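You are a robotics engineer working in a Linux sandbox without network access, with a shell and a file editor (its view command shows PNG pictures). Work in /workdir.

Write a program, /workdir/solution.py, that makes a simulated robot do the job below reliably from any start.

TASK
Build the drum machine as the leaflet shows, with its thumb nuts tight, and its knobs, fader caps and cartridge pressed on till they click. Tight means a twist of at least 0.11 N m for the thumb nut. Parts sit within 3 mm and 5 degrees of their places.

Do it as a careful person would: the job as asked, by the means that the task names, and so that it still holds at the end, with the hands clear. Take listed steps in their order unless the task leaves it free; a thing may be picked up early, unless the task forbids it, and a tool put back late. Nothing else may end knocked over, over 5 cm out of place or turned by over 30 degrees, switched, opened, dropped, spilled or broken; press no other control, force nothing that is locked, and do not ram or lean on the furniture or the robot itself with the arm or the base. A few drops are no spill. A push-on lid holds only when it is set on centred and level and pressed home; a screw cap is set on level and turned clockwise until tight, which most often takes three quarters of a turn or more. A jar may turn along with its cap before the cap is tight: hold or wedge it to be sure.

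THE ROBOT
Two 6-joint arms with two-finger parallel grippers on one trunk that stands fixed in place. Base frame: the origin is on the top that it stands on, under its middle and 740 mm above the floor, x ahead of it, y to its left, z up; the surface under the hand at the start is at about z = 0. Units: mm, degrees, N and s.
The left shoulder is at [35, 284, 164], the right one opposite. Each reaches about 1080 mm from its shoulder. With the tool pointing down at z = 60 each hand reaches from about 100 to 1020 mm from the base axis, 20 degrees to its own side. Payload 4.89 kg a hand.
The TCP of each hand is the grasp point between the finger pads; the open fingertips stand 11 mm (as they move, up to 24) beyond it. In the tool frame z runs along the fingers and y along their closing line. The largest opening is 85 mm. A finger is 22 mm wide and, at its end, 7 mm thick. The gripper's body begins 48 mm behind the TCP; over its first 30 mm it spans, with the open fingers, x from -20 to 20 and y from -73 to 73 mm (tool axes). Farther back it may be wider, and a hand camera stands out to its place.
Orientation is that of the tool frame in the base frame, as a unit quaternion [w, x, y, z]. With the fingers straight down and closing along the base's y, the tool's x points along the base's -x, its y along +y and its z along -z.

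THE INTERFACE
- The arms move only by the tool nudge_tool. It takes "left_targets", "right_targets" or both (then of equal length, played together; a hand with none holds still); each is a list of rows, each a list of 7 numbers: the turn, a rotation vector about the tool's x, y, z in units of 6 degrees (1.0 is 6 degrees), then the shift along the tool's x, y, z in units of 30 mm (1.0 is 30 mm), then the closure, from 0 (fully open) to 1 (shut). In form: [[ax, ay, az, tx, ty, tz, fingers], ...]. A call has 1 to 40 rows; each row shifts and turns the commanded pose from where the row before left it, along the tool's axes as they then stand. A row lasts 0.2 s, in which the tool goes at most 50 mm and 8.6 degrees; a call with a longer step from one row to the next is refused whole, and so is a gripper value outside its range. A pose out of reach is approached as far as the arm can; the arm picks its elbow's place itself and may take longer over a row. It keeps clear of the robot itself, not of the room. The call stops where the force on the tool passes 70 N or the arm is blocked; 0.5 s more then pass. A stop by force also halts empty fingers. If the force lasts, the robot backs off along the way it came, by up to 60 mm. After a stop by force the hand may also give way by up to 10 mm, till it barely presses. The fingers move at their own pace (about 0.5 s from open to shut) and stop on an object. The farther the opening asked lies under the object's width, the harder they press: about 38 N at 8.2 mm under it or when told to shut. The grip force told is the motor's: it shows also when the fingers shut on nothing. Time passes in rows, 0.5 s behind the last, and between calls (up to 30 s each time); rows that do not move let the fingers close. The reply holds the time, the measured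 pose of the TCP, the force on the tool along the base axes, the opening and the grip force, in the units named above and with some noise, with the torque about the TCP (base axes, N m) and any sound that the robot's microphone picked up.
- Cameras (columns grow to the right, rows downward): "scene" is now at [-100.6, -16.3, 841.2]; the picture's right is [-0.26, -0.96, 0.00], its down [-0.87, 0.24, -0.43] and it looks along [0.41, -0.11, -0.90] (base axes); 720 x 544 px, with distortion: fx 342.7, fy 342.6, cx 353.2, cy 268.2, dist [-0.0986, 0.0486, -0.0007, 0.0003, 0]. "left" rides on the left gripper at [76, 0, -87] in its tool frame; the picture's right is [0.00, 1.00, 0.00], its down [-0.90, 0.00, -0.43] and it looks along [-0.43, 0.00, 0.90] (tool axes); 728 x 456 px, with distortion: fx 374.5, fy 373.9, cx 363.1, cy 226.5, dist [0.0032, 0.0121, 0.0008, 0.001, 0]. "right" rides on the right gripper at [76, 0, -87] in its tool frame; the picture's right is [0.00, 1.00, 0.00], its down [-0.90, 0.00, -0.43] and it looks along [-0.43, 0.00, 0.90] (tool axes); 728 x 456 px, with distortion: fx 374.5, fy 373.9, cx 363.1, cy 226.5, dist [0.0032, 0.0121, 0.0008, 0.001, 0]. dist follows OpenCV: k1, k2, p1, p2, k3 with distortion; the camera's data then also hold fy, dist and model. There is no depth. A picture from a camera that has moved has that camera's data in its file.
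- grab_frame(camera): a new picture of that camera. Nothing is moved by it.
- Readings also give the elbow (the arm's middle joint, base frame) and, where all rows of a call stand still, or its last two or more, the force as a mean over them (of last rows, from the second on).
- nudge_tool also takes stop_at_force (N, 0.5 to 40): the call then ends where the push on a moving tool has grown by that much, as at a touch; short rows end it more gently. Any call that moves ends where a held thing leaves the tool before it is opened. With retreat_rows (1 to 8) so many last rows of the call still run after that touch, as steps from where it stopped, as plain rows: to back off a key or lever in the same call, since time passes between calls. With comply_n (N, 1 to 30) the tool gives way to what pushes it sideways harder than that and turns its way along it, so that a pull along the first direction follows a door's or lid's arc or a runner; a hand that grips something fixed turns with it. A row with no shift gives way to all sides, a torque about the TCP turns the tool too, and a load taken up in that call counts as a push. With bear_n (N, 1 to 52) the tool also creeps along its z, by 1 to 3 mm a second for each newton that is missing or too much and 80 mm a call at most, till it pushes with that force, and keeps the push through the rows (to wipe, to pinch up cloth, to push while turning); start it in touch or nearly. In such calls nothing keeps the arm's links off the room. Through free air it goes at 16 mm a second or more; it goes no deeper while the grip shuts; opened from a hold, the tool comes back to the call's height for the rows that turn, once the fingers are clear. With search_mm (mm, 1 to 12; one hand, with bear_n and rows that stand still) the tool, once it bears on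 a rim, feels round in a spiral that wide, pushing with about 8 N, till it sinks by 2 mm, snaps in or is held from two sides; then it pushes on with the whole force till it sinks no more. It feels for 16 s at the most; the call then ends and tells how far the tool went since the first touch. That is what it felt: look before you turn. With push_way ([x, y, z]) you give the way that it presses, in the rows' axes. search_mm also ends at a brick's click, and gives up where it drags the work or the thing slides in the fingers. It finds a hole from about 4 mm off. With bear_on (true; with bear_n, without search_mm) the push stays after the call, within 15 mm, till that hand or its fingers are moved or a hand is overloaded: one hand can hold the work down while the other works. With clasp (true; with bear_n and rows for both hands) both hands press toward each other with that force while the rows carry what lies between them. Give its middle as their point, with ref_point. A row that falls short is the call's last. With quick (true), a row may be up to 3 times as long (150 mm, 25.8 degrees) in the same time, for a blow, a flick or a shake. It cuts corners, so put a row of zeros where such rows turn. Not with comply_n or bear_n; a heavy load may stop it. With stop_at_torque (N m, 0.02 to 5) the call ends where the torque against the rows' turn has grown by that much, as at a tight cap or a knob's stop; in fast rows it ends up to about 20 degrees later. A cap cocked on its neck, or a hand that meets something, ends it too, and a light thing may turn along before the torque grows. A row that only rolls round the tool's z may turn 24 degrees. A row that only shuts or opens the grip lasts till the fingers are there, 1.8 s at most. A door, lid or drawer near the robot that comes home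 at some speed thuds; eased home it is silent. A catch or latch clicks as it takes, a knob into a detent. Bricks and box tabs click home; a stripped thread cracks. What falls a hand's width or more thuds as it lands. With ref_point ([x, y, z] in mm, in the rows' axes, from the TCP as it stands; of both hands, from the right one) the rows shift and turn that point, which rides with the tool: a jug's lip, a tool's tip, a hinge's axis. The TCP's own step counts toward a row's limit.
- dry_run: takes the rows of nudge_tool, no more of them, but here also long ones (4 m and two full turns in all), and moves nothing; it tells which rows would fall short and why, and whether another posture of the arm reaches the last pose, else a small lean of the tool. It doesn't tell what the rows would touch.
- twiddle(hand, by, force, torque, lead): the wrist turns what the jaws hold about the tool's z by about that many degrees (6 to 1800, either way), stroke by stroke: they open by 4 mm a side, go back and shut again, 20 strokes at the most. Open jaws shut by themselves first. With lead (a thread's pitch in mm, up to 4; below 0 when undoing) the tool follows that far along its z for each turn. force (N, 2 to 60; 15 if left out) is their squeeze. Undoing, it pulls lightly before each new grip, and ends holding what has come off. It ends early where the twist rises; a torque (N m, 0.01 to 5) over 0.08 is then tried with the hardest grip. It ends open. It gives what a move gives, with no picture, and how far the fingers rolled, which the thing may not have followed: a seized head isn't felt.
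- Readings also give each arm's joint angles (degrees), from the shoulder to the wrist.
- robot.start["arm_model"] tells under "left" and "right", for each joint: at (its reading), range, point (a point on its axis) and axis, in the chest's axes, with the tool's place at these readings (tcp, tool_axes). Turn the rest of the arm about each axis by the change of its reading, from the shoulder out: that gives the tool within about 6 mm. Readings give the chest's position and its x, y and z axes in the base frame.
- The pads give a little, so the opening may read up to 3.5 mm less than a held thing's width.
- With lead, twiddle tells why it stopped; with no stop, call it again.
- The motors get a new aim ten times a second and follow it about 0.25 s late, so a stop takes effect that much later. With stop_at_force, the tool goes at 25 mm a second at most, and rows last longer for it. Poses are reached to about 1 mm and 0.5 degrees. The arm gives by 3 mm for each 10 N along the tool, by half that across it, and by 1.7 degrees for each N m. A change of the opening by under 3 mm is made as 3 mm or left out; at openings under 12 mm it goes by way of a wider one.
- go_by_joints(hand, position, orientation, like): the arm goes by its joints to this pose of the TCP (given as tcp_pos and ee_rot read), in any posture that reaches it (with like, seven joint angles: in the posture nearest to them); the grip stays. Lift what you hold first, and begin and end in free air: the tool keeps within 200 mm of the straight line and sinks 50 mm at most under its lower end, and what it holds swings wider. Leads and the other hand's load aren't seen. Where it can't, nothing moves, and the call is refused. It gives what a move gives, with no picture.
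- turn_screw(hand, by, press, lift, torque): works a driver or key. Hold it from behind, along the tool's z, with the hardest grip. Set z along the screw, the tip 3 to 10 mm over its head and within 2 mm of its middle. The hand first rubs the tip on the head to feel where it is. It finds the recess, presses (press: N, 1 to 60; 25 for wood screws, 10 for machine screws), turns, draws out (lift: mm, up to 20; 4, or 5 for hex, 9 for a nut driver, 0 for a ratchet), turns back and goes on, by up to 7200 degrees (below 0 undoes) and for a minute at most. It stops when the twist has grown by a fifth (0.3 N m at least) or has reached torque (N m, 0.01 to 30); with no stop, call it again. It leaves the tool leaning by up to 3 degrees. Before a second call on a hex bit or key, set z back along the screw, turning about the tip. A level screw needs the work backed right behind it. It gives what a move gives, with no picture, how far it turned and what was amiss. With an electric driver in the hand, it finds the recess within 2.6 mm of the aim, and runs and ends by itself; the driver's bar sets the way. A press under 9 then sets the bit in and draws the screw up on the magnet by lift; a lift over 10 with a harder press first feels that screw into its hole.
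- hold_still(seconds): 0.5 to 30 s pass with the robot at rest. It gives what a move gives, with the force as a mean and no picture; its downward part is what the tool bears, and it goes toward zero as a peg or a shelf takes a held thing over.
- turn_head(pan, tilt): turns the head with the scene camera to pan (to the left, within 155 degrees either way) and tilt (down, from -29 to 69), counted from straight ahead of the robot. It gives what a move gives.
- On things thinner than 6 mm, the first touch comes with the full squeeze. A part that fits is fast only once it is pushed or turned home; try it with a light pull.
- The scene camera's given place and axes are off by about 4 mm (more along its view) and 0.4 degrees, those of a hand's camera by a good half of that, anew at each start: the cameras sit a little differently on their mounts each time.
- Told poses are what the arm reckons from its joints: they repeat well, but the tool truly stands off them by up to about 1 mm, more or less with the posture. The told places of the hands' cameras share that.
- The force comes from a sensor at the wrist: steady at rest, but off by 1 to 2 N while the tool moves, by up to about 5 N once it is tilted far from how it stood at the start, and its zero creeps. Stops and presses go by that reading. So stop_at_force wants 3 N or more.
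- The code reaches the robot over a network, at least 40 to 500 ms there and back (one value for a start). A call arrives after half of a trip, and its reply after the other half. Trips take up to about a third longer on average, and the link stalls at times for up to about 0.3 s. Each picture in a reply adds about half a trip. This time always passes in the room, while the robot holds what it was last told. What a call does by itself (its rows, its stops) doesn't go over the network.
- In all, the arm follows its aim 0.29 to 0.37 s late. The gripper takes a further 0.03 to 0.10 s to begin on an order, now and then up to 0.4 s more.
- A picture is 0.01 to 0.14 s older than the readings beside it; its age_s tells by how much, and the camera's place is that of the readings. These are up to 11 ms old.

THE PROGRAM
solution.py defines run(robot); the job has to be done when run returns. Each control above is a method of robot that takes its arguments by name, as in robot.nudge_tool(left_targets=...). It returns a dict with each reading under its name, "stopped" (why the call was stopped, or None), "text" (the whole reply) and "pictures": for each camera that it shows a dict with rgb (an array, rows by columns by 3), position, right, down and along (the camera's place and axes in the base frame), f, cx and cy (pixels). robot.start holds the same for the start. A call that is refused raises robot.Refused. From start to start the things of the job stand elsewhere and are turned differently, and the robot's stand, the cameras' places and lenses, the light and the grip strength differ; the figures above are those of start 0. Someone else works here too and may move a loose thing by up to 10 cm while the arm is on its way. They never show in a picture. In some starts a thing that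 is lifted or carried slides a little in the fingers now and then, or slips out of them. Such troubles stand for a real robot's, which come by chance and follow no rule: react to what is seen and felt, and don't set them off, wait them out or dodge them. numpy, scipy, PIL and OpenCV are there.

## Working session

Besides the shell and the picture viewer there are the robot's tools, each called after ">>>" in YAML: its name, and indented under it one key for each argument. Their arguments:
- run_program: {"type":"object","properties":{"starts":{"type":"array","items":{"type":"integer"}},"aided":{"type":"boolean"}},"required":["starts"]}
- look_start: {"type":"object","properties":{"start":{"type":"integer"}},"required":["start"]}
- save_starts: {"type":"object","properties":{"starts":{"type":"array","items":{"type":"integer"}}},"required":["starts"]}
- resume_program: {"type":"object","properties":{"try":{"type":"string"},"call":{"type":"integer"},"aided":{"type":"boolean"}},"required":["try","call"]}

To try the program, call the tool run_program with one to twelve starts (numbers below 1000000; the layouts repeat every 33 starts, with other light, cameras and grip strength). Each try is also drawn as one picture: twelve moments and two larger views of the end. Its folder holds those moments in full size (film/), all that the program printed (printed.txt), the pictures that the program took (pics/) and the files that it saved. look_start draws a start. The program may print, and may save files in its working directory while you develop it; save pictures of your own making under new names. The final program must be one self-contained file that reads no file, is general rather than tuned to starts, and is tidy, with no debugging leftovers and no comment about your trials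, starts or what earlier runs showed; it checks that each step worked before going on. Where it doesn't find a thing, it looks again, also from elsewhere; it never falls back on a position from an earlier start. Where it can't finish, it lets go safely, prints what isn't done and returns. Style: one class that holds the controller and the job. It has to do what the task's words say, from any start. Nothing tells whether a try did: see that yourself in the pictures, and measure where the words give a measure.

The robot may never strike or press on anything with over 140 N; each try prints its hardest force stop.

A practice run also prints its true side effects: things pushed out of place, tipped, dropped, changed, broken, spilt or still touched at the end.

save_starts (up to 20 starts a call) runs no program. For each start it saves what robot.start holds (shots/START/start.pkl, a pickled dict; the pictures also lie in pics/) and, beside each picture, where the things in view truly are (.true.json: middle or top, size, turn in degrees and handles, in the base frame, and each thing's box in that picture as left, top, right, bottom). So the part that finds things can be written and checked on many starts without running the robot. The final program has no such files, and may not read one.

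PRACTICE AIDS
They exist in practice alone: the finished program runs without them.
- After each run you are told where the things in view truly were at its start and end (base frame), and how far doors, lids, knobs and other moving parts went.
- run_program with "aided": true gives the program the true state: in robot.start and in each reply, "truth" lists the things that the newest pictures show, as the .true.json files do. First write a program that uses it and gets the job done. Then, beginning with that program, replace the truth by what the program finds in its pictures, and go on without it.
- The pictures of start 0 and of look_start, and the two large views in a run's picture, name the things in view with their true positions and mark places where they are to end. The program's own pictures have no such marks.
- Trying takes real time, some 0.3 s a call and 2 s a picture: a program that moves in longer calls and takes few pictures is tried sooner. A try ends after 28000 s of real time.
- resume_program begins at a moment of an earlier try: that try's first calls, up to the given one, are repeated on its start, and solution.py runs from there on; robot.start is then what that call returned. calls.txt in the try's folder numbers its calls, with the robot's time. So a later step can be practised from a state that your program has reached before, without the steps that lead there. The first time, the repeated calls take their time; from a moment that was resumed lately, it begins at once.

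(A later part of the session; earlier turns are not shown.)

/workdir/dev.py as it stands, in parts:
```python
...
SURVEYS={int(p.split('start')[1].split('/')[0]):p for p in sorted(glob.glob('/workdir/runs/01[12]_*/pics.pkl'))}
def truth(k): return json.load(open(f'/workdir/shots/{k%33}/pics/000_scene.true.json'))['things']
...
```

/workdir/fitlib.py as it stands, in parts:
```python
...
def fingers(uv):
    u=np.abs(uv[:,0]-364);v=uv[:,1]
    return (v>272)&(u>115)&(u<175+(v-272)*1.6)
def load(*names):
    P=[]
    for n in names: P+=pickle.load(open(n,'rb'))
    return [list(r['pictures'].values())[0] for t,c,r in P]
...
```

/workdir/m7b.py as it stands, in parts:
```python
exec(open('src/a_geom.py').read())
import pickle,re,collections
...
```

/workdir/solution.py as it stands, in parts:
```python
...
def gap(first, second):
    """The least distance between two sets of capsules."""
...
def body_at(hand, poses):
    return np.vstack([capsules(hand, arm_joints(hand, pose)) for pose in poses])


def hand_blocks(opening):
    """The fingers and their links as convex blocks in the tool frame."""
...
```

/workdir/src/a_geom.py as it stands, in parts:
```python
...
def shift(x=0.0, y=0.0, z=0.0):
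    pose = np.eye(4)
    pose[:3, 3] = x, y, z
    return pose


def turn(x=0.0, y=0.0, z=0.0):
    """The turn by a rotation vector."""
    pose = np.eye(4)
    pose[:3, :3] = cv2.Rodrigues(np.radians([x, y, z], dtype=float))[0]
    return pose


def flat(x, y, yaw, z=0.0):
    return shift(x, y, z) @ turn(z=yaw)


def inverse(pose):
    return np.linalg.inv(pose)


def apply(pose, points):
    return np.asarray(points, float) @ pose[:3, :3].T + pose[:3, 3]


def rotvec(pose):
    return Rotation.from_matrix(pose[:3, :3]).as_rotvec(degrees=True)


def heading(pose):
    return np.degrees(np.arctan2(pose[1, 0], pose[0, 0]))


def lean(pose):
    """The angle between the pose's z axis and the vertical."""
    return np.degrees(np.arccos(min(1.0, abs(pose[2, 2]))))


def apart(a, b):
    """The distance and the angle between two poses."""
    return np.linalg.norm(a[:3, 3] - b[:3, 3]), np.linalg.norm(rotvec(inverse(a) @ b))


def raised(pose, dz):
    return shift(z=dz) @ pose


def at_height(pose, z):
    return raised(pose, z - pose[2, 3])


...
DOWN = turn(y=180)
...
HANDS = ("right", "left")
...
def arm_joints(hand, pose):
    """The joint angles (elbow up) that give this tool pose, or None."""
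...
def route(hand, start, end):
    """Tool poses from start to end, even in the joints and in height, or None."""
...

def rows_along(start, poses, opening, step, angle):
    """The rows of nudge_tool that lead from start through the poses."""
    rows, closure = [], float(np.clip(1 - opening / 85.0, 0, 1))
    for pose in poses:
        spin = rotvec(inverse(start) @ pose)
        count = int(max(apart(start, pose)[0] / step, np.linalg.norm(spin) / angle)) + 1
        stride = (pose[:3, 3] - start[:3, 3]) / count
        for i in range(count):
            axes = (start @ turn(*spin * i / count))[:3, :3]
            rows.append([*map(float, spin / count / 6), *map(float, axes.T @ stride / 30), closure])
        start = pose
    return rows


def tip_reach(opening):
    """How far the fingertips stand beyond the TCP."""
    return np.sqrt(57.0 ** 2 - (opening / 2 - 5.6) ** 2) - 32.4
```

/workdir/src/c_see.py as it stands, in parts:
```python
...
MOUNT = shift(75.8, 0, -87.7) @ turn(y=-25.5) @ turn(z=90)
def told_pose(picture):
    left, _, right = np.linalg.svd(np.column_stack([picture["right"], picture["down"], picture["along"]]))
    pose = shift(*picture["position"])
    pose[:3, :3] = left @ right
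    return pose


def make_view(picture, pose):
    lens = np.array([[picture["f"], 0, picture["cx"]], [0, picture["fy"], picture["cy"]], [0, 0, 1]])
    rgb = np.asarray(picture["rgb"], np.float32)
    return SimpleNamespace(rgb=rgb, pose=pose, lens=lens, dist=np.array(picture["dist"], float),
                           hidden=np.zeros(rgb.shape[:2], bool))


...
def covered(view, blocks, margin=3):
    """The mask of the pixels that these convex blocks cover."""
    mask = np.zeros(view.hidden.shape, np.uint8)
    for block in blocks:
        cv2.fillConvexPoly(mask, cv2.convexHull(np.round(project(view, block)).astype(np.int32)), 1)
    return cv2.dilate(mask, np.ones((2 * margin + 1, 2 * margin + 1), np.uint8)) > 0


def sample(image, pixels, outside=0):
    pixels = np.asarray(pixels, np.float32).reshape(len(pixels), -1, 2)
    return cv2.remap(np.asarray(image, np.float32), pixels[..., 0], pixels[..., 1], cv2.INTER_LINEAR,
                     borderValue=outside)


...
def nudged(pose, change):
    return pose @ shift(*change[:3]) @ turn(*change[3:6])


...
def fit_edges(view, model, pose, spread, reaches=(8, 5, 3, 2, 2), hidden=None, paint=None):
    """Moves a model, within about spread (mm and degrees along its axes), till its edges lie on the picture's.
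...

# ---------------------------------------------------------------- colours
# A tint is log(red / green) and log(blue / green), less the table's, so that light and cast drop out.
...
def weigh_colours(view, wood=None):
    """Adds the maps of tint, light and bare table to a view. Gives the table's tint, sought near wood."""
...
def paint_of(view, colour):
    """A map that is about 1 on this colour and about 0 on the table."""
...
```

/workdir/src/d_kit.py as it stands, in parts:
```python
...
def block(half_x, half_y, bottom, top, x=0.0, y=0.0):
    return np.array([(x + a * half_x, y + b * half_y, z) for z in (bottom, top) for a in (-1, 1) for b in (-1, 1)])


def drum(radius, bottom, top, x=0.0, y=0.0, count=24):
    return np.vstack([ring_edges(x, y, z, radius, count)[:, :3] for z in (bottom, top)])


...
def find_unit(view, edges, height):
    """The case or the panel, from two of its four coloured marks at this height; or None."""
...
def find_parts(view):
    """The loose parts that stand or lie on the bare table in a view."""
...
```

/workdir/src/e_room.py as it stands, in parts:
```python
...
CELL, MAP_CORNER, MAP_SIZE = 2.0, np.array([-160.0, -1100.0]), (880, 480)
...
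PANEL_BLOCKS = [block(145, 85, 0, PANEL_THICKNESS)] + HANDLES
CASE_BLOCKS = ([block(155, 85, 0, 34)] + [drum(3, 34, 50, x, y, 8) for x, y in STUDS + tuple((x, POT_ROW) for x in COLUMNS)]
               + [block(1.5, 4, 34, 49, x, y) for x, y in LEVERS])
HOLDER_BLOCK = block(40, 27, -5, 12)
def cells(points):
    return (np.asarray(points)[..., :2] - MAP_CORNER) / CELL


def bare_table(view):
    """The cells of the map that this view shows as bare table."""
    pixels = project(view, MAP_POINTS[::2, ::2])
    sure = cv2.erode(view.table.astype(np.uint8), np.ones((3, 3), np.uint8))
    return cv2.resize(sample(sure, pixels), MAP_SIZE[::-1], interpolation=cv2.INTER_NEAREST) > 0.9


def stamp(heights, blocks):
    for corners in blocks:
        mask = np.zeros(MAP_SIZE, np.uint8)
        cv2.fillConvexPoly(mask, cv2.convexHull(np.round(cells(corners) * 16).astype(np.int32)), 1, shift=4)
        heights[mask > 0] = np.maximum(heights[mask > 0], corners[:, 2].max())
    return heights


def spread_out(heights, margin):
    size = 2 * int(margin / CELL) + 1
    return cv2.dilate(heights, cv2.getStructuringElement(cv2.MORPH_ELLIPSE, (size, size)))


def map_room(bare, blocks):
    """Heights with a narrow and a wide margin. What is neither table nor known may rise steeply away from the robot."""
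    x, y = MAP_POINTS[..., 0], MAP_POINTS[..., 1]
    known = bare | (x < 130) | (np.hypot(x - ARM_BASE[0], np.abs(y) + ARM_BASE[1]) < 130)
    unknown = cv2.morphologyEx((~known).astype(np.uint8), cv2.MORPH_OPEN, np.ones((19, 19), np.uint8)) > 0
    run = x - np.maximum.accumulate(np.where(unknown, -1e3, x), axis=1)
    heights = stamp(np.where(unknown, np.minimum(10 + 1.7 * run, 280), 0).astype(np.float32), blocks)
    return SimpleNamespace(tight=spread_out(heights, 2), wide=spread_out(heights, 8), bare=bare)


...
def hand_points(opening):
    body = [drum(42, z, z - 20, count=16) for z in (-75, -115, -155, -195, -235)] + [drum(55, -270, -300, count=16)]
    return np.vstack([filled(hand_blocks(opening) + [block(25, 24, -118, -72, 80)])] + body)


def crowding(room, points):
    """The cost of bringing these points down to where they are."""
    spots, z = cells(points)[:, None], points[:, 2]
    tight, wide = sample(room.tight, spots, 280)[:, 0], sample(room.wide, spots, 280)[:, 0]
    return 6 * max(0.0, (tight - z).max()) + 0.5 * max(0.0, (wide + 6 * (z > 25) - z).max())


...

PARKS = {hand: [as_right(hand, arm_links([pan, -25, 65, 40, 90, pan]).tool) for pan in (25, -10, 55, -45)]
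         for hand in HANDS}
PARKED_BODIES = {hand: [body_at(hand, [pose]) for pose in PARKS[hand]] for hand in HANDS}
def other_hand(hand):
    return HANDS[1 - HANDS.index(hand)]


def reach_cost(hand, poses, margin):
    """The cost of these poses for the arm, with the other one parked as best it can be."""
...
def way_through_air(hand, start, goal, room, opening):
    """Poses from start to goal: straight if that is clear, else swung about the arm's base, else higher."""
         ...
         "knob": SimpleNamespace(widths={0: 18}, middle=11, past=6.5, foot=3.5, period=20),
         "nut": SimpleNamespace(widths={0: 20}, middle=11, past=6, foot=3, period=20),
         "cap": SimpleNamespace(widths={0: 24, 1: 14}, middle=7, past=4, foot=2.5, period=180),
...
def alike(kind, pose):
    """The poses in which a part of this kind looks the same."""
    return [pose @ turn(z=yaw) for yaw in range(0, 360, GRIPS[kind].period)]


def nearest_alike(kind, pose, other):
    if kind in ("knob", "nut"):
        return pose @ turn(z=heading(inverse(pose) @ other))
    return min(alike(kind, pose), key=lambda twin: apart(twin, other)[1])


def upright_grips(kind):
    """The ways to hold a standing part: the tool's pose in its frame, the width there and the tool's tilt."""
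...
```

View /workdir/view/a.png

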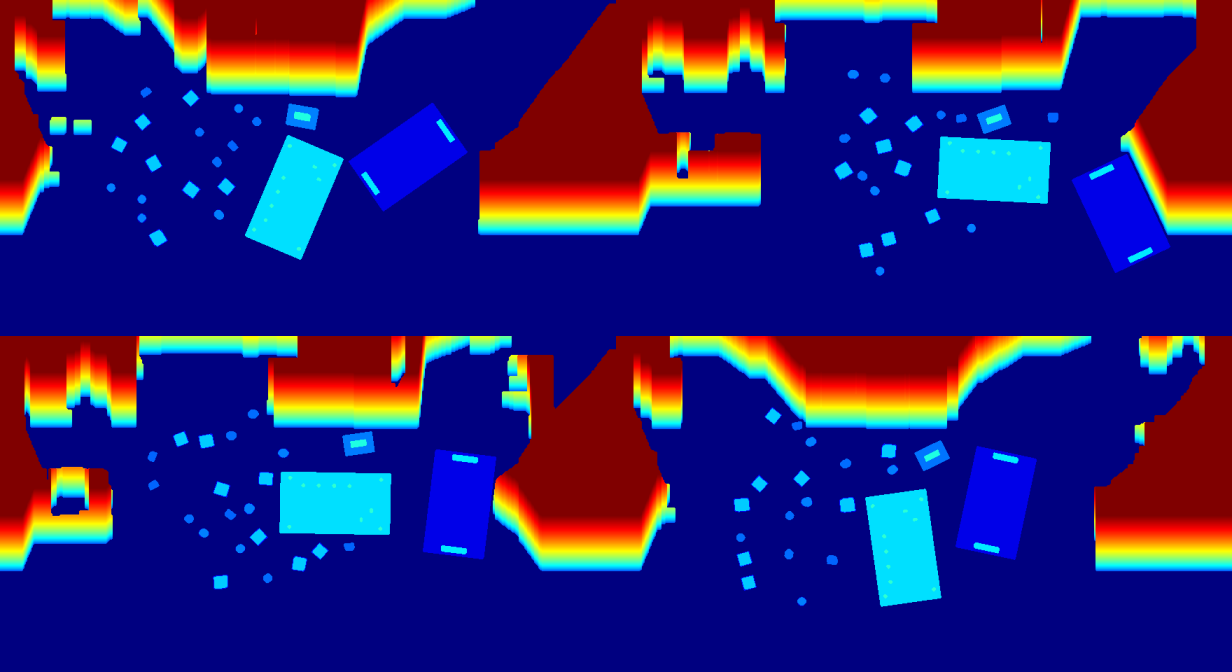

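View /workdir/start0/pics/000_scene.png

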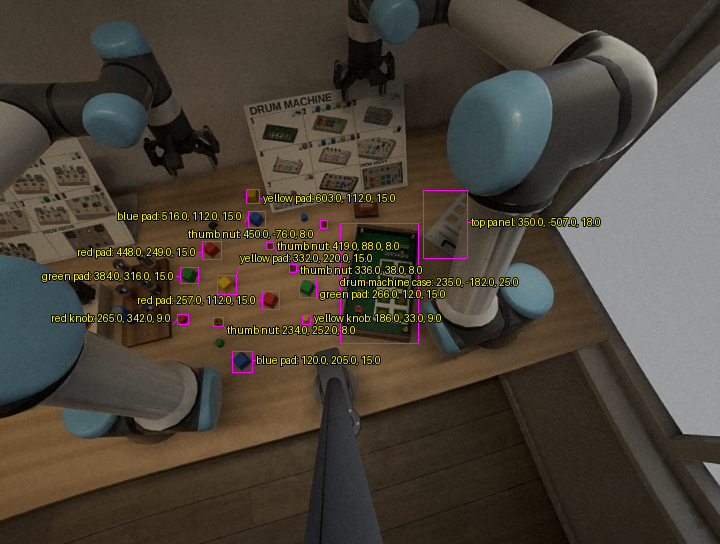

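```bash
cd /workdir; cat t1.py; cat geo.py | tail -20; python3 -c "
from dev import *
for k in range(33):
    T=truth(k);c=T[0];p=[t for t in T if 'panel' in t['name']]
    print(k,c['name'],np.round(c['centre'][:2]),round(c['yaw']),[ (np.round(q['centre'][:2]),round(q['yaw'])) for q in p])
print(truth(3))
"
```

```text
for f in ('a_geom','b_body'): exec(open(f'src/{f}.py').read())
import json,time
def best(h,x,y,z,yaws,tilts=(0,)):
    return max(min(own_clearance(h,flat(x,y,a,z+dz)@DOWN@turn(y=t)) for dz in (0,70)) for a in yaws for t in tilts)
t0=time.time()
for k in range(33):
    T=json.load(open(f'shots/{k}/pics/000_scene.true.json'))['things']
    c=T[0];C=flat(*c['centre'][:2],c['yaw']);s=''
    for X,Y in ((-130,70),(-130,-70),(130,70),(130,-70),(-92,-55),(40,-55),(103,-20)):
        p=apply(C,[X,Y,0]);yaws=np.arange(0,360,30) if abs(X)==130 else c['yaw']+np.arange(0,360,90)
        s+=' %4d/%-4d'%tuple(np.clip([best(h,p[0],p[1],60,yaws) for h in HANDS],-99,99))
    n=0;far=0
    for t in T[1:]:
        if 'panel' in t['name']: pp=t;continue
        r=best('right',*t['centre'][:2],35,np.arange(0,360,90))
        if r<5: n+=1
    print(k,c['centre'][:2],c['yaw'],s,'notR',n,pp['centre'][:2],pp['yaw'])
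print(time.time()-t0)
        n=cv2.undistortPoints(np.asarray(uv,float).reshape(-1,1,2),s.K,s.d).reshape(-1,2)
        return np.c_[n,np.ones(len(n))]@s.R.T
    def back(s,uv,z):
        d=s.ray(uv); return s.p+d*((z-s.p[2])/d[:,2])[:,None]
    def ortho(s,o,yaw,xr,yr,z,res):
        X,Y=np.meshgrid(np.arange(xr[0],xr[1],res),np.arange(yr[1],yr[0],-res))
        P=np.stack([X,Y,np.full_like(X,z)],-1)@Rz(yaw).T+[o[0],o[1],0]
        uv=s.proj(P).astype(np.float32)
        return cv2.remap(s.rgb,uv[...,0],uv[...,1],cv2.INTER_CUBIC)
def grid(im,xr,yr,res,step=10):
    im=im.copy()
    for x in np.arange(np.ceil(xr[0]/step)*step,xr[1],step):
        u=int(round((x-xr[0])/res)); im[:8,u:u+1]=255; im[::6,u:u+1]=(255,0,255); cv2.putText(im,'%d'%x,(u-8,20),0,.33,(255,255,255),1)
    for y in np.arange(np.ceil(yr[0]/step)*step,yr[1],step):
        v=int(round((yr[1]-y)/res)); im[v:v+1,:8]=255; im[v:v+1,::6]=(255,0,255); cv2.putText(im,'%d'%y,(10,v+4),0,.33,(255,255,255),1)
    return im
def tile(L,n,name):
    L=list(L)
    while len(L)%n: L.append(np.zeros_like(L[0]))
    Image.fromarray(np.vstack([np.hstack(L[i:i+n]) for i in range(0,len(L),n)])).save(name)
0 drum machine case [ 235. -182.] -23 [(array([ 350., -507.]), 125)]
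1 drum machine case [ 299. -229.] -91 [(array([ 301., -537.]), 24)]
2 drum machine case [ 324. -157.] -89 [(array([ 315., -534.]), -41)]
3 drum machine case [ 313. -100.] -90 [(array([ 267., -469.]), -105)]
4 drum machine case [ 313. -250.] -90 [(array([ 297., -555.]), 164)]
5 drum machine case [ 321. -299.] -91 [(array([ 318., -654.]), -7)]
6 drum machine case [ 315. -116.] -88 [(array([ 270., -494.]), -117)]
7 drum machine case [ 325. -243.] -93 [(array([ 421., -595.]), -68)]
8 drum machine case [ 313. -200.] -90 [(array([ 300., -553.]), 155)]
9 drum machine case [ 324. -215.] -91 [(array([ 302., -562.]), -150)]
10 drum machine case [ 263. -150.] -90 [(array([ 277., -515.]), 77)]
11 drum machine case [ 313. -300.] -90 []
12 drum machine case [ 313. -421.] -93 [(array([ 189., -784.]), -155)]
13 drum machine case [ 306. -269.] -92 [(array([ 110., -708.]), -90)]
14 drum machine case [ 305. -236.] -99 [(array([ 377., -619.]), 162)]
15 drum machine case [ 319. -270.] -92 [(array([ 208., -643.]), -143)]
16 drum machine case [ 269. -122.] -86 [(array([ 301., -478.]), -100)]
17 drum machine case [ 313. -100.] -90 [(array([ 352., -436.]), -15)]
18 drum machine case [ 333. -294.] -90 [(array([ 261., -665.]), -166)]
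19 drum machine case [ 194. -162.] 8 [(array([ 322., -427.]), -12)]
20 drum machine case [ 313. -200.] -90 [(array([ 262., -564.]), 92)]
21 drum machine case [ 316. -173.] -90 [(array([ 307., -515.]), 87)]
22 drum machine case [ 318. -215.] -90 [(array([ 337., -585.]), -42)]
23 drum machine case [ 316. -265.] -94 [(array([ 266., -690.]), -85)]
24 drum machine case [ 322. -125.] -89 [(array([ 336., -491.]), -121)]
25 drum machine case [ 307. -220.] -85 [(array([ 328., -622.]), 23)]
26 drum machine case [ 322. -200.] -91 [(array([ 290., -571.]), 24)]
27 drum machine case [ 313. -100.] -90 [(array([ 304., -492.]), -21)]
28 drum machine case [ 316. -143.] -87 [(array([ 348., -454.]), 180)]
29 drum machine case [ 323. -212.] -94 [(array([ 399., -599.]), -9)]
30 drum machine case [ 313. -300.] -90 [(array([ 378., -713.]), -35)]
31 drum machine case [ 328. -193.] -92 [(array([ 304., -574.]), 177)]
32 drum machine case [ 313. -250.] -90 [(array([ 366., -631.]), -120)]
[{'name': 'drum machine case', 'centre': [313.0, -100.0, 25.0], 'size': [310.0, 170.0, 50.0], 'yaw': -90.0, 'tilt': 0, 'foot_top_z': [0.0, 50.0], 'box': [274, 201, 413, 293]}, {'name': 'red pad', 'centre': [83.0, 139.0, 15.0], 'size': [32.0, 32.0, 30.0], 'yaw': -63.0, 'tilt': 0, 'foot_top_z': [0.0, 30.0], 'box': [252, 351, 273, 372]}, {'name': 'red pad', 'centre': [290.0, 144.0, 15.0], 'size': [32.0, 32.0, 30.0], 'yaw': -115.0, 'tilt': 0, 'foot_top_z': [0.0, 30.0], 'box': [238, 269, 256, 286]}, {'name': 'yellow pad', 'centre': [291.0, 201.0, 15.0], 'size': [32.0, 32.0, 30.0], 'yaw': -86.0, 'tilt': 0, 'foot_top_z': [0.0, 30.0], 'box': [215, 273, 232, 291]}, {'name': 'yellow pad', 'centre': [377.0, 152.0, 15.0], 'size': [32.0, 32.0, 30.0], 'yaw': -50.0, 'tilt': 0, 'foot_top_z': [0.0, 30.0], 'box': [229, 237, 249, 256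]}, {'name': 'green pad', 'centre': [148.0, 217.0, 15.0], 'size': [32.0, 32.0, 30.0], 'yaw': 28.0, 'tilt': 0, 'foot_top_z': [0.0, 30.0], 'box': [213, 331, 235, 351]}, {'name': 'green pad', 'centre': [244.0, 312.0, 15.0], 'size': [32.0, 32.0, 30.0], 'yaw': 70.0, 'tilt': 0, 'foot_top_z': [0.0, 30.0], 'box': [169, 303, 189, 320]}, {'name': 'blue pad', 'centre': [456.0, 300.0, 15.0], 'size': [32.0, 32.0, 30.0], 'yaw': -104.0, 'tilt': 0, 'foot_top_z': [0.0, 30.0], 'box': [170, 225, 187, 240]}, {'name': 'blue pad', 'centre': [531.0, 155.0, 15.0], 'size': [32.0, 32.0, 30.0], 'yaw': 169.0, 'tilt': 0, 'foot_top_z': [0.0, 30.0], 'box': [223, 189, 238, 205]}, {'name': 'top panel', 'centre': [267.0, -469.0, 18.0], 'size': [290.0, 170.0, 35.0], 'yaw': -105.0, 'tilt': 0, 'foot_top_z': [0.0, 36.0], 'box': [428, 203, 509, 262]}, {'name': 'thumb nut', 'centre': [493.0, -53.0, 8.0], 'size': [20.0, 20.0, 15.0], 'yaw': 119.0, 'tilt': 0, 'foot_top_z': [0.0, 15.0], 'box': [306, 188, 314, 197]}, {'name': 'thumb nut', 'centre': [577.0, 231.0, 8.0], 'size': [20.0, 20.0, 15.0], 'yaw': 163.0, 'tilt': 0, 'foot_top_z': [0.0, 15.0], 'box': [198, 186, 206, 194]}, {'name': 'thumb nut', 'centre': [219.0, 174.0, 8.0], 'size': [20.0, 20.0, 15.0], 'yaw': -37.0, 'tilt': 0, 'foot_top_z': [0.0, 15.0], 'box': [234, 303, 243, 313]}, {'name': 'thumb nut', 'centre': [154.0, 136.0, 8.0], 'size': [20.0, 20.0, 15.0], 'yaw': 99.0, 'tilt': 0, 'foot_top_z': [0.0, 15.0], 'box': [254, 325, 263, 335]}, {'name': 'red knob', 'centre': [474.0, 111.0, 9.0], 'size': [20.0, 20.0, 18.0], 'yaw': 49.0, 'tilt': 0, 'foot_top_z': [0.0, 18.0], 'box': [246, 207, 255, 217]}, {'name': 'yellow knob', 'centre': [180.0, -76.0, 9.0], 'size': [20.0, 20.0, 18.0], 'yaw': 121.0, 'tilt': 0, 'foot_top_z': [0.0, 18.0], 'box': [342, 294, 351, 304]}]
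```

```bash
cd /workdir; python3 - <<'E'
import re
s=open('src/a_geom.py').read()
a=s.index('def rows_along');b=s.index('def tip_reach')
s=s[:a]+'''def steps_along(start, poses, step, angle):
    """Poses at most step and angle apart that lead from start through the given ones."""
    steps = []
    for pose in poses:
        way, spin = pose[:3, 3] - start[:3, 3], rotvec(inverse(start) @ pose)
        count = int(max(np.linalg.norm(way) / step, np.linalg.norm(spin) / angle)) + 1
        steps += [shift(*way * t) @ start @ turn(*spin * t) for t in np.linspace(0, 1, count + 1)[1:]]
        start = pose
    return steps


def row_between(start, end, opening):
    change = inverse(start) @ end
    return [*map(float, rotvec(change) / 6), *map(float, change[:3, 3] / 30), float(np.clip(1 - opening / 85, 0, 1))]


'''+s[b:]
open('src/a_geom.py','w').write(s)
s=open('src/e_room.py').read()
s=s.replace('''CASE_BLOCKS = ([block(155, 85, 0, 34)] + [drum(3, 34, 50, x, y, 8) for x, y in STUDS + tuple((x, POT_ROW) for x in COLUMNS)]
               + [block(1.5, 4, 34, 49, x, y) for x, y in LEVERS])''','''CASE_BLOCKS = ([block(155, 85, 0, 19)] + [block(155, 2, 0, 34, y=y) for y in (-83, 83)]
               + [block(5, 85, 0, 34, x) for x in (-150, 150)] + [drum(3, 19, 50, x, y, 8) for x, y in STUDS]
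               + [drum(3, 19, 50, x, POT_ROW, 8) for x in COLUMNS] + [block(1.5, 4, 19, 49, x, y) for x, y in LEVERS])''')
s=s.replace('"nut": SimpleNamespace(widths={0: 20}, middle=11, past=6, foot=3, period=20)','"nut": SimpleNamespace(widths={0: 20}, middle=11, past=3, foot=3, period=20)')
s=s.replace('''def stamp(heights, blocks):
    for corners in blocks:
        mask = np.zeros(MAP_SIZE, np.uint8)
        cv2.fillConvexPoly(mask, cv2.convexHull(np.round(cells(corners) * 16).astype(np.int32)), 1, shift=4)
        heights[mask > 0] = np.maximum(heights[mask > 0], corners[:, 2].max())
    return heights
''','''def stamp(blocks):
    heights = np.zeros(MAP_SIZE, np.float32)
    for corners in sorted(blocks, key=lambda corners: corners[:, 2].max()):
        hull = cv2.convexHull(np.round(cells(corners) * 16).astype(np.int32))
        cv2.fillConvexPoly(heights, hull, float(corners[:, 2].max()), shift=4)
    return heights
''')
s=s.replace('''    known = bare | (x < 130)''','''    heights = stamp(blocks)
    known = bare | (spread_out(heights, 10) > 0) | (x < 130)''')
s=s.replace('''    heights = stamp(np.where(unknown, np.minimum(10 + 1.7 * run, 280), 0).astype(np.float32), blocks)
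    return SimpleNamespace(tight=spread_out(heights, 2), wide=spread_out(heights, 8), bare=bare)''','''    heights = np.maximum(heights, unknown * np.minimum(10 + 1.7 * run, 280)).astype(np.float32)
    return SimpleNamespace(tight=heights, wide=spread_out(heights, 6))''')
s=s.replace("Heights with a narrow and a wide margin.","Heights, without and with a margin.")
s+='''

def placed(pose, blocks):
    return [apply(pose, corners) for corners in blocks]


def part_blocks(part):
    with_holder = part.kind == "cartridge" and lean(part.pose) < 30 and part.pose[2, 3] < 10
    return placed(part.pose, SHAPES[part.kind] + [HOLDER_BLOCK] * with_holder)


def pose_cost(hand, pose, opening, room):
    """The cost of lowering the hand from the carrying height to this pose."""
    return crowding(room, apply(pose, hand_points(opening))) + reach_cost(hand, [pose, at_height(pose, CARRY)], 2)
'''
s=s.replace('PARKS = {','CARRY = 140.0\nPARKS = {')
open('src/e_room.py','w').write(s)

s=open('src/c_see.py').read()
s=s.replace('''# ---------------------------------------------------------------- colours''','''def fit_mount(sightings):
    """Where the camera sits on the hand, from pairs of the tool's pose and the case's pose before the camera."""
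    first = sightings[0][0] @ MOUNT @ sightings[0][1]
    level = flat(*first[:2, 3], heading(first))

    def misses(x):
        errors = [inverse(nudged(level, x[6:])) @ tool @ nudged(MOUNT, x) @ seen for tool, seen in sightings]
        return np.concatenate([np.r_[error[:3, 3] / 0.35, rotvec(error) / 0.12] for error in errors]
                              + [x / [1.5, 1.5, 2.5, 0.2, 0.2, 0.2, 20, 20, 0.5, 0.1, 0.1, 5]])

    return nudged(MOUNT, least_squares(misses, np.zeros(12), loss="soft_l1", f_scale=2.0).x)


# ---------------------------------------------------------------- colours''')
open('src/c_see.py','w').write(s)
E
cat > src/f_robot.py <<'E'


# ---------------------------------------------------------------- the controller and the job

SURVEY = (("right", 400, -270, 0), ("right", 330, -560, -90), ("right", 250, -190, 180),
          ("left", 400, 140, 0), ("left", 250, 150, 180))
SEARCH = (("right", 440, -40, 0), ("left", 440, 120, 40), ("right", 430, -400, -30), ("left", 380, 300, 0),
          ("right", 330, -120, 90), ("left", 300, 60, -90), ("right", 300, -700, -90), ("left", 240, 20, 0),
          ("right", 240, -120, 0), ("right", 400, -560, 0))


class DrumMachineBuilder:
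    """Drives the two arms and builds the drum machine."""

    def __init__(self, robot):
        self.robot, self.reading = robot, robot.start
        self.aim = {hand: self.tool(hand) for hand in HANDS}
        self.opening = dict.fromkeys(HANDS, 85.0)
        self.mount, self.wood = {}, {}
        self.bare = np.zeros(MAP_SIZE, bool)
        self.case = self.panel = None
        self.panel_on = False
        self.loose, self.fitted = [], []

    # ------------------------------------------------------------ moving

    def tool(self, hand):
        w, x, y, z = self.reading[hand + "_ee_rot"]
        pose = shift(*self.reading[hand + "_tcp_pos"])
        pose[:3, :3] = Rotation.from_quat([x, y, z, w]).as_matrix()
        return pose

    def width(self, hand):
        return self.reading[hand + "_width"]

    def move(self, hand, poses, opening=None, step=45.0, angle=8.0, **options):
        """Moves through the poses and tells whether the hand got to the last one unhindered."""
        if opening is not None:
            self.opening[hand] = opening
        steps = steps_along(self.aim[hand], poses, step, angle) or [self.aim[hand]]
        for first in range(0, len(steps), 39):
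            path = [self.aim[hand], *steps[first:first + 39]]
            rows = [row_between(a, b, self.opening[hand]) for a, b in zip(path, path[1:] + path[-1:])]
            self.reading = self.robot.nudge_tool(**{hand + "_targets": rows}, **options)
            distance, twist = apart(path[-1], self.tool(hand))
            if self.reading["stopped"] or distance > 4 or twist > 3 or "bear_n" in options:
                self.aim[hand] = self.tool(hand)
                return False
            self.aim[hand] = path[-1]
        return True

    def grip(self, hand, opening):
        self.move(hand, [], opening)

    def feel(self, hand, goal, force=6.0):
        """Goes slowly toward goal and tells whether it got there without a touch."""
        return self.move(hand, [goal], step=5.0, angle=2.0, stop_at_force=force)

    def line_up(self, hand, goal):
        """Goes to goal by feel and takes out the sideways error that the joints leave."""
        if not self.feel(hand, goal):
            return False
        for _ in range(3):
            error = (goal - self.tool(hand))[:2, 3]
            if np.linalg.norm(error) < 0.25:
                break
            self.move(hand, [shift(*0.8 * error) @ self.aim[hand]])
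        return True

    def rise(self, hand, height=CARRY):
        if self.aim[hand][2, 3] < height - 1:
            self.move(hand, [raised(self.aim[hand], 6), at_height(self.aim[hand], height)], step=25.0)

    def make_way(self, hand, poses):
        """Parks the other arm where it is clear of this one at these poses."""
        other = other_hand(hand)
        body = body_at(hand, [pose for pose in poses if arm_joints(hand, pose) is not None])
        merits = [min(gap(body, parked), 40) + 15 * (apart(self.aim[other], park)[0] < 10)
                  for park, parked in zip(PARKS[other], PARKED_BODIES[other])]
        park = PARKS[other][int(np.argmax(merits))]
        if apart(self.aim[other], park)[0] >= 10:
            self.rise(other)
            self.fly(other, park)

    def fly(self, hand, goal, **pace):
        start, room = self.aim[hand], self.room()
        stops = [start, goal]
        if abs(start[2, 3] - goal[2, 3]) > 100 and min(start[2, 3], goal[2, 3]) < 280:
            stops.insert(1, at_height(min(stops, key=lambda pose: pose[2, 3]), 280))
        poses = [pose for a, b in zip(stops, stops[1:]) for pose in way_through_air(hand, a, b, room, 30)]
        return self.move(hand, poses, **pace)

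    def travel(self, hand, goal, opening=None, then=()):
        """Takes the hand through the air to goal; then lists the poses that it is to reach from there."""
        self.make_way(hand, [goal, *then, *(route(hand, self.aim[hand], goal) or [])])
        for _ in range(2):
            if self.fly(hand, goal, opening=opening):
                self.aim[hand] = nudged(goal, 0.5 * np.r_[(inverse(goal) @ self.tool(hand))[:3, 3],
                                                          rotvec(inverse(goal) @ self.tool(hand))])
                return True
            self.rise(hand, 260)
        return False

    # ------------------------------------------------------------ seeing

    def look(self, hand):
        picture = self.robot.grab_frame(camera=hand)["pictures"][hand]
        tool = told_pose(picture) @ inverse(MOUNT)
        tool[:3, 3] = self.reading[hand + "_tcp_pos"]
        view = make_view(picture, tool @ self.mount.get(hand, MOUNT))
        view.tool, view.hidden = tool, covered(view, placed(tool, hand_blocks(self.width(hand))))
        self.wood[hand] = weigh_colours(view, self.wood.get(hand))
        return view

    def unit_blocks(self):
        blocks = [] if self.case is None else placed(self.case, CASE_BLOCKS + self.fitted_blocks())
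        return blocks + ([] if self.panel is None else placed(self.panel, PANEL_BLOCKS))

    def fitted_blocks(self):
        return [corners for part in self.fitted for corners in placed(part.pose, SHAPES[part.kind])]

    def room(self, without=None):
        loose = [corners for part in self.loose if part is not without for corners in part_blocks(part)]
        return map_room(self.bare | (stamp(part_blocks(without) if without else []) > 0), self.unit_blocks() + loose)

    def take_stock(self, view):
        """Brings the map and the list of loose parts up to date with a view."""
        bare = bare_table(view)
        self.bare |= bare
        taken = spread_out(stamp(self.unit_blocks()), 4)
        for part in self.loose:
            part.seen = False
        for found in find_parts(view):
            spot = cells(found.pose[None, :3, 3])
            if sample(taken, spot, 1).item() > 0 or found.merit < 0.45:
                continue
            near = [part for part in self.loose if part.colour == found.colour and not part.seen
                    and apart(part.pose, found.pose)[0] < 20]
            if not near:
                self.loose.append(found)
            part = near[0] if near else found
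            if found.scale > 0.8 * part.scale or apart(part.pose, found.pose)[0] > 5:
                vars(part).update(vars(found), pose=nearest_alike(found.kind, found.pose, part.pose))
            part.seen = True
        self.loose = [part for part in self.loose if part.seen or sample(
            bare, cells(apply(part.pose, block(3, 3, 5, 9)))).mean() < 0.8]

    def scout(self, hand, x, y, yaw):
        """Looks over the table from on high."""
        if not self.travel(hand, flat(x, y, yaw, 330) @ DOWN, 0):
            return
        view = self.look(hand)
        if not self.panel_on:
            case, panel = find_unit(view, CASE_EDGES, 24), find_unit(view, PANEL_EDGES, PANEL_THICKNESS)
            self.case = case.pose if case else self.case
            self.panel = panel.pose if panel else self.panel
        self.take_stock(view)

    def search(self, what, found):
        """Looks from one place after another till found() holds."""
        for place in SEARCH + SURVEY:
            if found():
                return
            self.scout(*place)
        if not found():
            raise RuntimeError(f"{what} was not found")

    def find_case(self, view, held=()):
        """Measures the case, or the panel on it, in a view; tells whether that worked."""
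        edges, height = (PANEL_EDGES, PANEL_SEAT) if self.panel_on else (CASE_EDGES, 0.0)
        hidden = view.hidden | covered(view, placed(self.case, self.fitted_blocks()) + list(held))
        fit = fit_edges(view, edges, raised(self.case, height), [3, 3, 1.5, 0.2, 0.2, 1], hidden=hidden)
        if fit.share < 0.55 or fit.count < 60:
            fit = find_unit(view, edges, height + PANEL_THICKNESS if self.panel_on else 24)
        if fit is None:
            return False
        self.case = raised(fit.pose, -height)
        if self.panel_on:
            self.panel = fit.pose
        return True

    def calibrate(self, hand):
        """Finds how the hand's camera sits on it, from views of the case from four sides."""
        room, sightings = self.room(), []
        poses = [min((self.case @ flat(x, y, yaw, 170) @ DOWN for x in (0, -60, 60, -110, 110) for y in (0, 40)),
                     key=lambda pose: pose_cost(hand, pose, 0, room)) for yaw in (20, 110, 200, 290)]
        poses = [pose for pose in poses if pose_cost(hand, pose, 0, room) < 60]
        for pose in sorted(poses, key=lambda pose: arm_joints(hand, pose)[5]):
            if self.travel(hand, pose, 0):
                view = self.look(hand)
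                if self.find_case(view):
                    sightings.append((view.tool, inverse(view.pose) @ self.case))
                self.take_stock(view)
        self.mount[hand] = fit_mount(sightings) if sightings else MOUNT
E
cat > src/g_job.py <<'E'

    # ------------------------------------------------------------ planning

    def plan_carry(self, part, goals, grips, hands=HANDS):
        """The cheapest hand, grip and goal for carrying a part, or None."""
        room, costs, best = self.room(without=part), {}, None

        def cost_at(hand, pose, opening):
            key = hand, opening, (pose.round(2) + 0.0).tobytes()
            if key not in costs:
                costs[key] = pose_cost(hand, pose, opening, room)
            return costs[key]

        for grip, hand in itertools.product(grips, hands):
            cost = 0.7 * abs(grip.tilt) + 4 * (self.aim[hand][2, 3] > 500)
            pick = part.pose @ grip.pose
            if best is not None and cost >= best.cost:
                continue
            cost += cost_at(hand, pick, grip.width + 12)
            for goal in goals if cost < (best.cost if best else 200) else []:
                total = cost + cost_at(hand, goal @ grip.pose, grip.width + 6)
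                if total < 200:
                    total += 0.02 * abs(arm_joints(hand, pick)[5] - arm_joints(hand, goal @ grip.pose)[5])
                    if best is None or total < best.cost:
                        best = SimpleNamespace(part=part, hand=hand, grip=grip.pose, width=grip.width, goal=goal,
                                               cost=total, pick_cost=cost_at(hand, pick, grip.width + 12))
        return best

    # ------------------------------------------------------------ handling a part

    def take(self, plan):
        """Looks at the part from close by and picks it up; tells whether it is in the hand."""
        hand, part, opening = plan.hand, plan.part, plan.width + 12
        if hand not in self.mount:
            self.calibrate(hand)
        pick = part.pose @ plan.grip
        if not self.travel(hand, at_height(pick, CARRY), opening, [pick]):
            return False
        before = part.pose
        self.take_stock(self.look(hand))
        if not part.seen:
            self.loose = [other for other in self.loose if other is not part]
            return False
        pick = part.pose @ plan.grip
        distance, angle = apart(before, part.pose)
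        if distance > 8 or angle > 15 or pose_cost(hand, pick, opening, self.room(part)) > plan.pick_cost + 15:
            return False
        self.move(hand, [at_height(pick, CARRY - 25)])
        if self.line_up(hand, pick):
            plan.grip = inverse(part.pose) @ self.tool(hand)
            plan.grip[:3, 3] -= plan.grip[:3, 1] * (plan.grip[:3, 1] @ plan.grip[:3, 3])
            self.grip(hand, 0)
            if self.holds(plan):
                self.loose = [other for other in self.loose if other is not part]
                self.rise(hand)
                return True
            self.grip(hand, opening)
        self.rise(hand)
        return False

    def holds(self, plan):
        return -4.5 < self.width(plan.hand) - plan.width < 2

    def sight_held(self, plan, view):
        """Measures how the part sits in the fingers."""
        blocks = placed(inverse(plan.grip), SHAPES[plan.part.kind])
        return fit_edges(view, blocks, view.tool, [2, 0.3, 0.7, 0.3, 2, 0.3], (10, 6, 4, 3, 2),
                         paint=paint_of(view, plan.part.colour))

    def put_on(self, plan):
        """Takes the held part to its seat on the machine and puts it in."""
        hand, kind, seat = plan.hand, plan.part.kind, inverse(self.case) @ plan.goal
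        self.travel(hand, at_height(plan.goal @ plan.grip, CARRY), then=[plan.goal @ plan.grip])
        view = self.look(hand)
        self.find_case(view, placed(view.tool @ inverse(plan.grip), SHAPES[kind]))
        fit = self.sight_held(plan, view)
        goal = self.case @ seat @ plan.grip
        self.line_up(hand, raised(goal, 9))
        self.feel(hand, raised(self.aim[hand], -12), 5)
        self.high = self.tool(hand)[2, 3] - goal[2, 3]
        self.grip(hand, plan.width + 6)
        self.rise(hand)
        self.fitted.append(SimpleNamespace(kind=kind, colour=plan.part.colour, pose=seat))
        return True

    def fit_part(self, kind, colour, seat):
        def candidates():
            return [part for part in self.loose if (part.kind, part.colour) == (kind, colour)]

        for _ in range(8):
            self.search(f"a {colour} {kind}", candidates)
            plans = [self.plan_carry(part, alike(kind, self.case @ seat), list(upright_grips(kind)))
                     for part in candidates()]
            plan = min((plan for plan in plans if plan), key=lambda plan: plan.cost)
            if self.take(plan) and self.put_on(plan):
                return

    # ------------------------------------------------------------ the job

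    def survey(self):
        for hand in HANDS:
            back = self.aim[hand].copy()
            back[0, 3], back[2, 3] = min(back[0, 3], 420), 380
            self.move(hand, [back], 0)
        for place in SURVEY:
            self.scout(*place)
        self.search("the case", lambda: self.case is not None)

    def steps(self):
        yield "survey", self.survey
        for (x, colour), y in itertools.product(zip(COLUMNS, COLOURS), WELL_ROWS):
            yield f"{colour} pad", functools.partial(self.fit_part, "pad", colour, shift(x, y, BOARD))


def run(robot):
    DrumMachineBuilder(robot).build()
E
cat > src/x_debug.py <<'E'


import pickle, zlib, base64, time, traceback
np.set_printoptions(suppress=True, precision=1, linewidth=170)
def six(T): return np.r_[T[:3,3],rotvec(turn(z=-heading(T))@T)[:2],heading(T)]
def tsix(T): return six(T@DOWN)
class Spy:
    def __init__(s,r,n): s.r=r; s.n=n; s.start=r.start; s.Refused=r.Refused
    def __getattr__(s,k):
        f=getattr(s.r,k)
        def g(**a):
            s.n+=1; r=f(**a); s.last=r
            o={k:v for k,v in a.items() if not k.endswith('targets')}
            h='left' if 'left_targets' in a or a.get('hand')=='left' else 'right'
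            if k!='grab_frame' and (VERBOSE or r.get('stopped') or 'bear_n' in o or k!='nudge_tool' or 'sound' in r['text'].lower() or 'heard' in r['text'].lower()):
                known=[a+b for a in HANDS for b in ('_tcp_pos','_ee_rot','_wrist_force','_moment','_width','_gripper_force','_joint angles','_elbow',"_mean force"," joints allow a turn about the tool's z of")]+['stopped','text','clock','chest position','chest axes','head pan, tilt','truth','pictures']
                print('   #%d'%s.n,k[:5],h[0],o,r[h+'_tcp_pos'],'F',r[h+'_wrist_force'],'w',r[h+'_width'],(r.get('stopped') or '')[:CUT],{k[:40]:str(v)[:200] for k,v in r.items() if k not in known and not k.startswith('stopped in')} or '')
            return r
        return g
class Debug(DrumMachineBuilder):
    def __init__(s,robot):
        st=pickle.loads(zlib.decompress(base64.b64decode(STATE))) if STATE else None
        super().__init__(Spy(robot,st['n'] if st else 0)) if not st else None
        s.step=0;s.nv=0
        if st: vars(s).update(st['vars']); s.robot=Spy(robot,st['n']); s.nv=0
    def checkpoint(s,name):
        v={k:x for k,x in vars(s).items() if k!='robot'};v['reading']={k:x for k,x in v['reading'].items() if k!='pictures'}
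        open('state_%s.b64'%name,'wb').write(base64.b64encode(zlib.compress(pickle.dumps(dict(n=s.robot.n,vars=v)))))
    def look(s,hand):
        v=super().look(hand)
        d={k:x for k,x in vars(v).items() if k in('pose','lens','dist','tool')}
        d.update(rgb=v.rgb.astype(np.uint8),hand=hand,width=s.width(hand),wood=s.wood[hand],case=s.case,panel=s.panel,fitted=s.fitted,truth=s.robot.last.get('truth'),plan=getattr(s,'plan',None))
        pickle.dump(d,open('v%04d.pkl'%s.robot.n,'wb'))
        return v
    def take(s,plan):
        s.plan=plan
        print(' take #%d'%s.robot.n,plan.part.colour,plan.part.kind,plan.hand,six(plan.part.pose),'cost %.0f'%plan.cost,'tool',tsix(plan.part.pose@plan.grip)[3:])
        r=super().take(plan)
        if not r: print('  take FAILED #%d'%s.robot.n,s.width(plan.hand))
        return r
    def sight_held(s,plan,view):
        f=super().sight_held(plan,view);d=inverse(view.tool)@f.pose
        print('  held #%d'%s.robot.n,d[:3,3],rotvec(d),'%.2f %d'%(f.share,f.count),'case',six(s.case))
        return f
    def calibrate(s,hand):
        super().calibrate(hand);d=inverse(MOUNT)@s.mount[hand];print(' mount',hand,d[:3,3],rotvec(d)*10)
    def fly(s,hand,goal,**k):
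        r=super().fly(hand,goal,**k)
        if not r: print('  fly FAILED #%d'%s.robot.n,hand,tsix(goal),tsix(s.tool(hand)),s.reading['text'][-200:])
        return r
    def steps(s):
        for i,(name,f) in enumerate(super().steps()):
            if i<s.step: continue
            if i>=UNTIL: return
            s.step=i;s.checkpoint('%02d'%i)
            print('== %d %s #%d t=%.0f cpu=%.0f'%(i,name,s.robot.n,s.reading['clock'],time.process_time()))
            yield name,f
        s.step=99;s.checkpoint('end')
def run(robot):
    s=Debug(robot)
    try: script(s)
    except Exception: traceback.print_exc(file=__import__('sys').stdout)
    s.checkpoint('last');print('END #%d t=%.0f'%(s.robot.n,s.reading['clock']))
def script(s):
    for name,f in s.steps(): f()
E
cat > build.sh <<'E'
#!/bin/bash
# build.sh                      -> final
# build.sh dev [run:state|-] [until] [script.py]
cd /workdir
cat src/[a-g]_*.py > solution.py
if [ "$1" = dev ]; then
  cat src/x_debug.py >> solution.py
  echo "VERBOSE=${V:-0};CUT=${CUT:-70};UNTIL=${3:-99}" >> solution.py
  if [ -n "$2" ] && [ "$2" != - ]; then
    f=$(ls runs/${2%%:*}*/state_${2##*:}.b64); echo "STATE='$(cat $f)'" >> solution.py
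    python3 -c "import pickle,zlib,base64;print('resume','$f',pickle.loads(zlib.decompress(base64.b64decode(open('$f').read())))['n'])"
  else echo "STATE=None" >> solution.py; fi
  [ -n "$4" ] && cat $4 >> solution.py
fi
python3 -m py_compile solution.py
E
chmod +x build.sh; ./build.sh dev
```

```text
(no output)
```

>>> run_program:
  starts: [3]
  aided: true

```text
start 3: the program ran to its end; ended at 9 s after 5 calls; force stops 0; side effects: none; picture: runs/013_start3/film.png
truly, at the start (base frame, mm): drum machine case middle [313.0, -100.0, 25.0], turned -90.0 degrees; red pad middle [83.0, 139.0, 15.0], turned -63.0 degrees; red pad middle [290.0, 144.0, 15.0], turned -115.0 degrees; yellow pad middle [291.0, 201.0, 15.0], turned -86.0 degrees; yellow pad middle [377.0, 152.0, 15.0], turned -50.0 degrees; green pad middle [148.0, 217.0, 15.0], turned 28.0 degrees; green pad middle [244.0, 312.0, 15.0], turned 70.0 degrees; blue pad middle [456.0, 300.0, 15.0], turned -104.0 degrees; blue pad middle [531.0, 155.0, 15.0], turned 169.0 degrees; top panel middle [267.0, -469.0, 18.0], turned -105.0 degrees; thumb nut middle [493.0, -53.0, 8.0], turned 119.0 degrees; thumb nut middle [577.0, 231.0, 8.0], turned 163.0 degrees; thumb nut middle [219.0, 174.0, 8.0], turned -37.0 degrees; thumb nut middle [154.0, 136.0, 8.0], turned 99.0 degrees; red knob middle [474.0, 111.0, 9.0], turned 49.0 degrees; yellow knob middle [180.0, -76.0, 9.0], turned 121.0 degrees
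truly, at the end (base frame, mm): drum machine case middle [313.0, -100.0, 25.0], turned -90.0 degrees; red pad middle [83.0, 139.0, 15.0], turned -63.0 degrees; red pad middle [290.0, 144.0, 15.0], turned -115.0 degrees; yellow pad middle [291.0, 201.0, 15.0], turned -86.0 degrees; yellow pad middle [377.0, 152.0, 15.0], turned -50.0 degrees; green pad middle [148.0, 217.0, 15.0], turned 28.0 degrees; green pad middle [244.0, 312.0, 15.0], turned 70.0 degrees; blue pad middle [456.0, 300.0, 15.0], turned -104.0 degrees; blue pad middle [531.0, 155.0, 15.0], turned 169.0 degrees; top panel middle [267.0, -469.0, 18.0], turned -105.0 degrees; thumb nut middle [493.0, -53.0, 8.0], turned 119.0 degrees; thumb nut middle [577.0, 231.0, 8.0], turned 163.0 degrees; thumb nut middle [219.0, 174.0, 8.0], turned -37.0 degrees; thumb nut middle [154.0, 136.0, 8.0], turned 99.0 degrees; red knob middle [474.0, 111.0, 9.0], turned 49.0 degrees; yellow knob middle [180.0, -76.0, 9.0], turned 121.0 degrees
== 0 survey #0 t=0 cpu=1
Traceback (most recent call last):
  File "solution.py", line 1122, in run
    try: script(s)
         ~~~~~~^^^
  File "solution.py", line 1126, in script
    for name,f in s.steps(): f()
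                             ~^^
  File "solution.py", line 1051, in survey
    self.scout(*place)
    ~~~~~~~~~~^^^^^^^^
  File "solution.py", line 901, in scout
    if not self.travel(hand, flat(x, y, yaw, 330) @ DOWN, 0):
           ~~~~~~~~~~~^^^^^^^^^^^^^^^^^^^^^^^^^^^^^^^^^^^^^^
  File "solution.py", line 848, in travel
    if self.fly(hand, goal, opening=opening):
       ~~~~~~~~^^^^^^^^^^^^^^^^^^^^^^^^^^^^^
  File "solution.py", line 1109, in fly
    r=super().fly(hand,goal,**k)
  File "solution.py", line 837, in fly
    start, room = self.aim[hand], self.room()
                                  ~~~~~~~~~^^
  File "solution.py", line 874, in room
    loose = [corners for part in self.loose if part is not without for corners in part_blocks(part)]
                                                                                  ~~~~~~~~~~~^^^^^^
  File "solution.py", line 746, in part_blocks
    return placed(part.pose, SHAPES[part.kind] + [HOLDER_BLOCK] * with_holder)
                                                 ~~~~~~~~~~~~~~~^~~~~~~~~~~~~
TypeError: can't multiply sequence by non-int of type 'numpy.bool'
END #5 t=8
```

```bash
cd /workdir; sed -i 's/SHAPES\[part.kind\] + \[HOLDER_BLOCK\] \* with_holder/SHAPES[part.kind] + ([HOLDER_BLOCK] if with_holder else [])/' src/e_room.py
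cat > mock.py <<'E'
# kinematic mock: replays stored survey pictures for the survey, then blank pictures; only for catching crashes
from dev import *
class R:
    Refused=RuntimeError
    def __init__(s,k):
        s.start=pickle.load(open(f'shots/{k%33}/start.pkl','rb'));s.d=dict(s.start);s.T={};s.P=pickle.load(open(SURVEYS[k],'rb'));s.i=0
        for h in HANDS:
            q=s.d[h+'_ee_rot'];T=shift(*s.d[h+'_tcp_pos']);T[:3,:3]=Rotation.from_quat(q[1:]+q[:1]).as_matrix();s.T[h]=T
    def nudge_tool(s,left_targets=None,right_targets=None,**k):
        h='left' if left_targets else 'right'
        for r in left_targets or right_targets:
            s.T[h]=s.T[h]@shift(*np.array(r[3:6])*30)@turn(*np.array(r[:3])*6);s.d['clock']+=.2
        q=Rotation.from_matrix(s.T[h][:3,:3]).as_quat()
        s.d=dict(s.d,stopped=None,text='');s.d.update({h+'_tcp_pos':list(s.T[h][:3,3]),h+'_ee_rot':[q[3],*q[:3]],h+'_width':85*(1-r[6])});return s.d
    def grab_frame(s,camera):
        e=s.P[min(s.i,4)];s.i+=1;return dict(pictures={camera:e[2]['pictures'][e[1]]},stopped=None)
if __name__=='__main__':
    b=DrumMachineBuilder(R(int(sys.argv[1])));t=time.time();b.survey();print(time.time()-t,six(b.case),six(b.panel),len(b.loose))
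    for p in b.loose:
        t=time.time();seat={'pad':shift(-92,-55,14),'nut':shift(130,-70,37),'knob':shift(40,50,40),'cap':shift(103,-20,40),'cartridge':shift(84,50,20)}[p.kind]
        pl=b.plan_carry(p,alike(p.kind,b.case@seat),list(upright_grips(p.kind)))
        print(p.colour,p.kind,six(p.pose)[[0,1,5]],'%.2f'%p.merit,pl and (pl.hand,round(pl.cost),round(pl.pick_cost),round(lean(pl.grip))),'%.1fs'%(time.time()-t))
E
python3 mock.py 0; ./build.sh dev
```

```text
Traceback (most recent call last):
  File "/workdir/mock.py", line 2, in <module>
    from dev import *
  File "/workdir/dev.py", line 2, in <module>
    for f in sorted(glob.glob('/workdir/src/[a-g]_*.py')): exec(compile(open(f).read(),f,'exec'))
                                                                ~~~~~~~^^^^^^^^^^^^^^^^^^^^^^^^^
  File "/workdir/src/g_job.py", line 4
    def plan_carry(self, part, goals, grips, hands=HANDS):
IndentationError: unexpected indent
```

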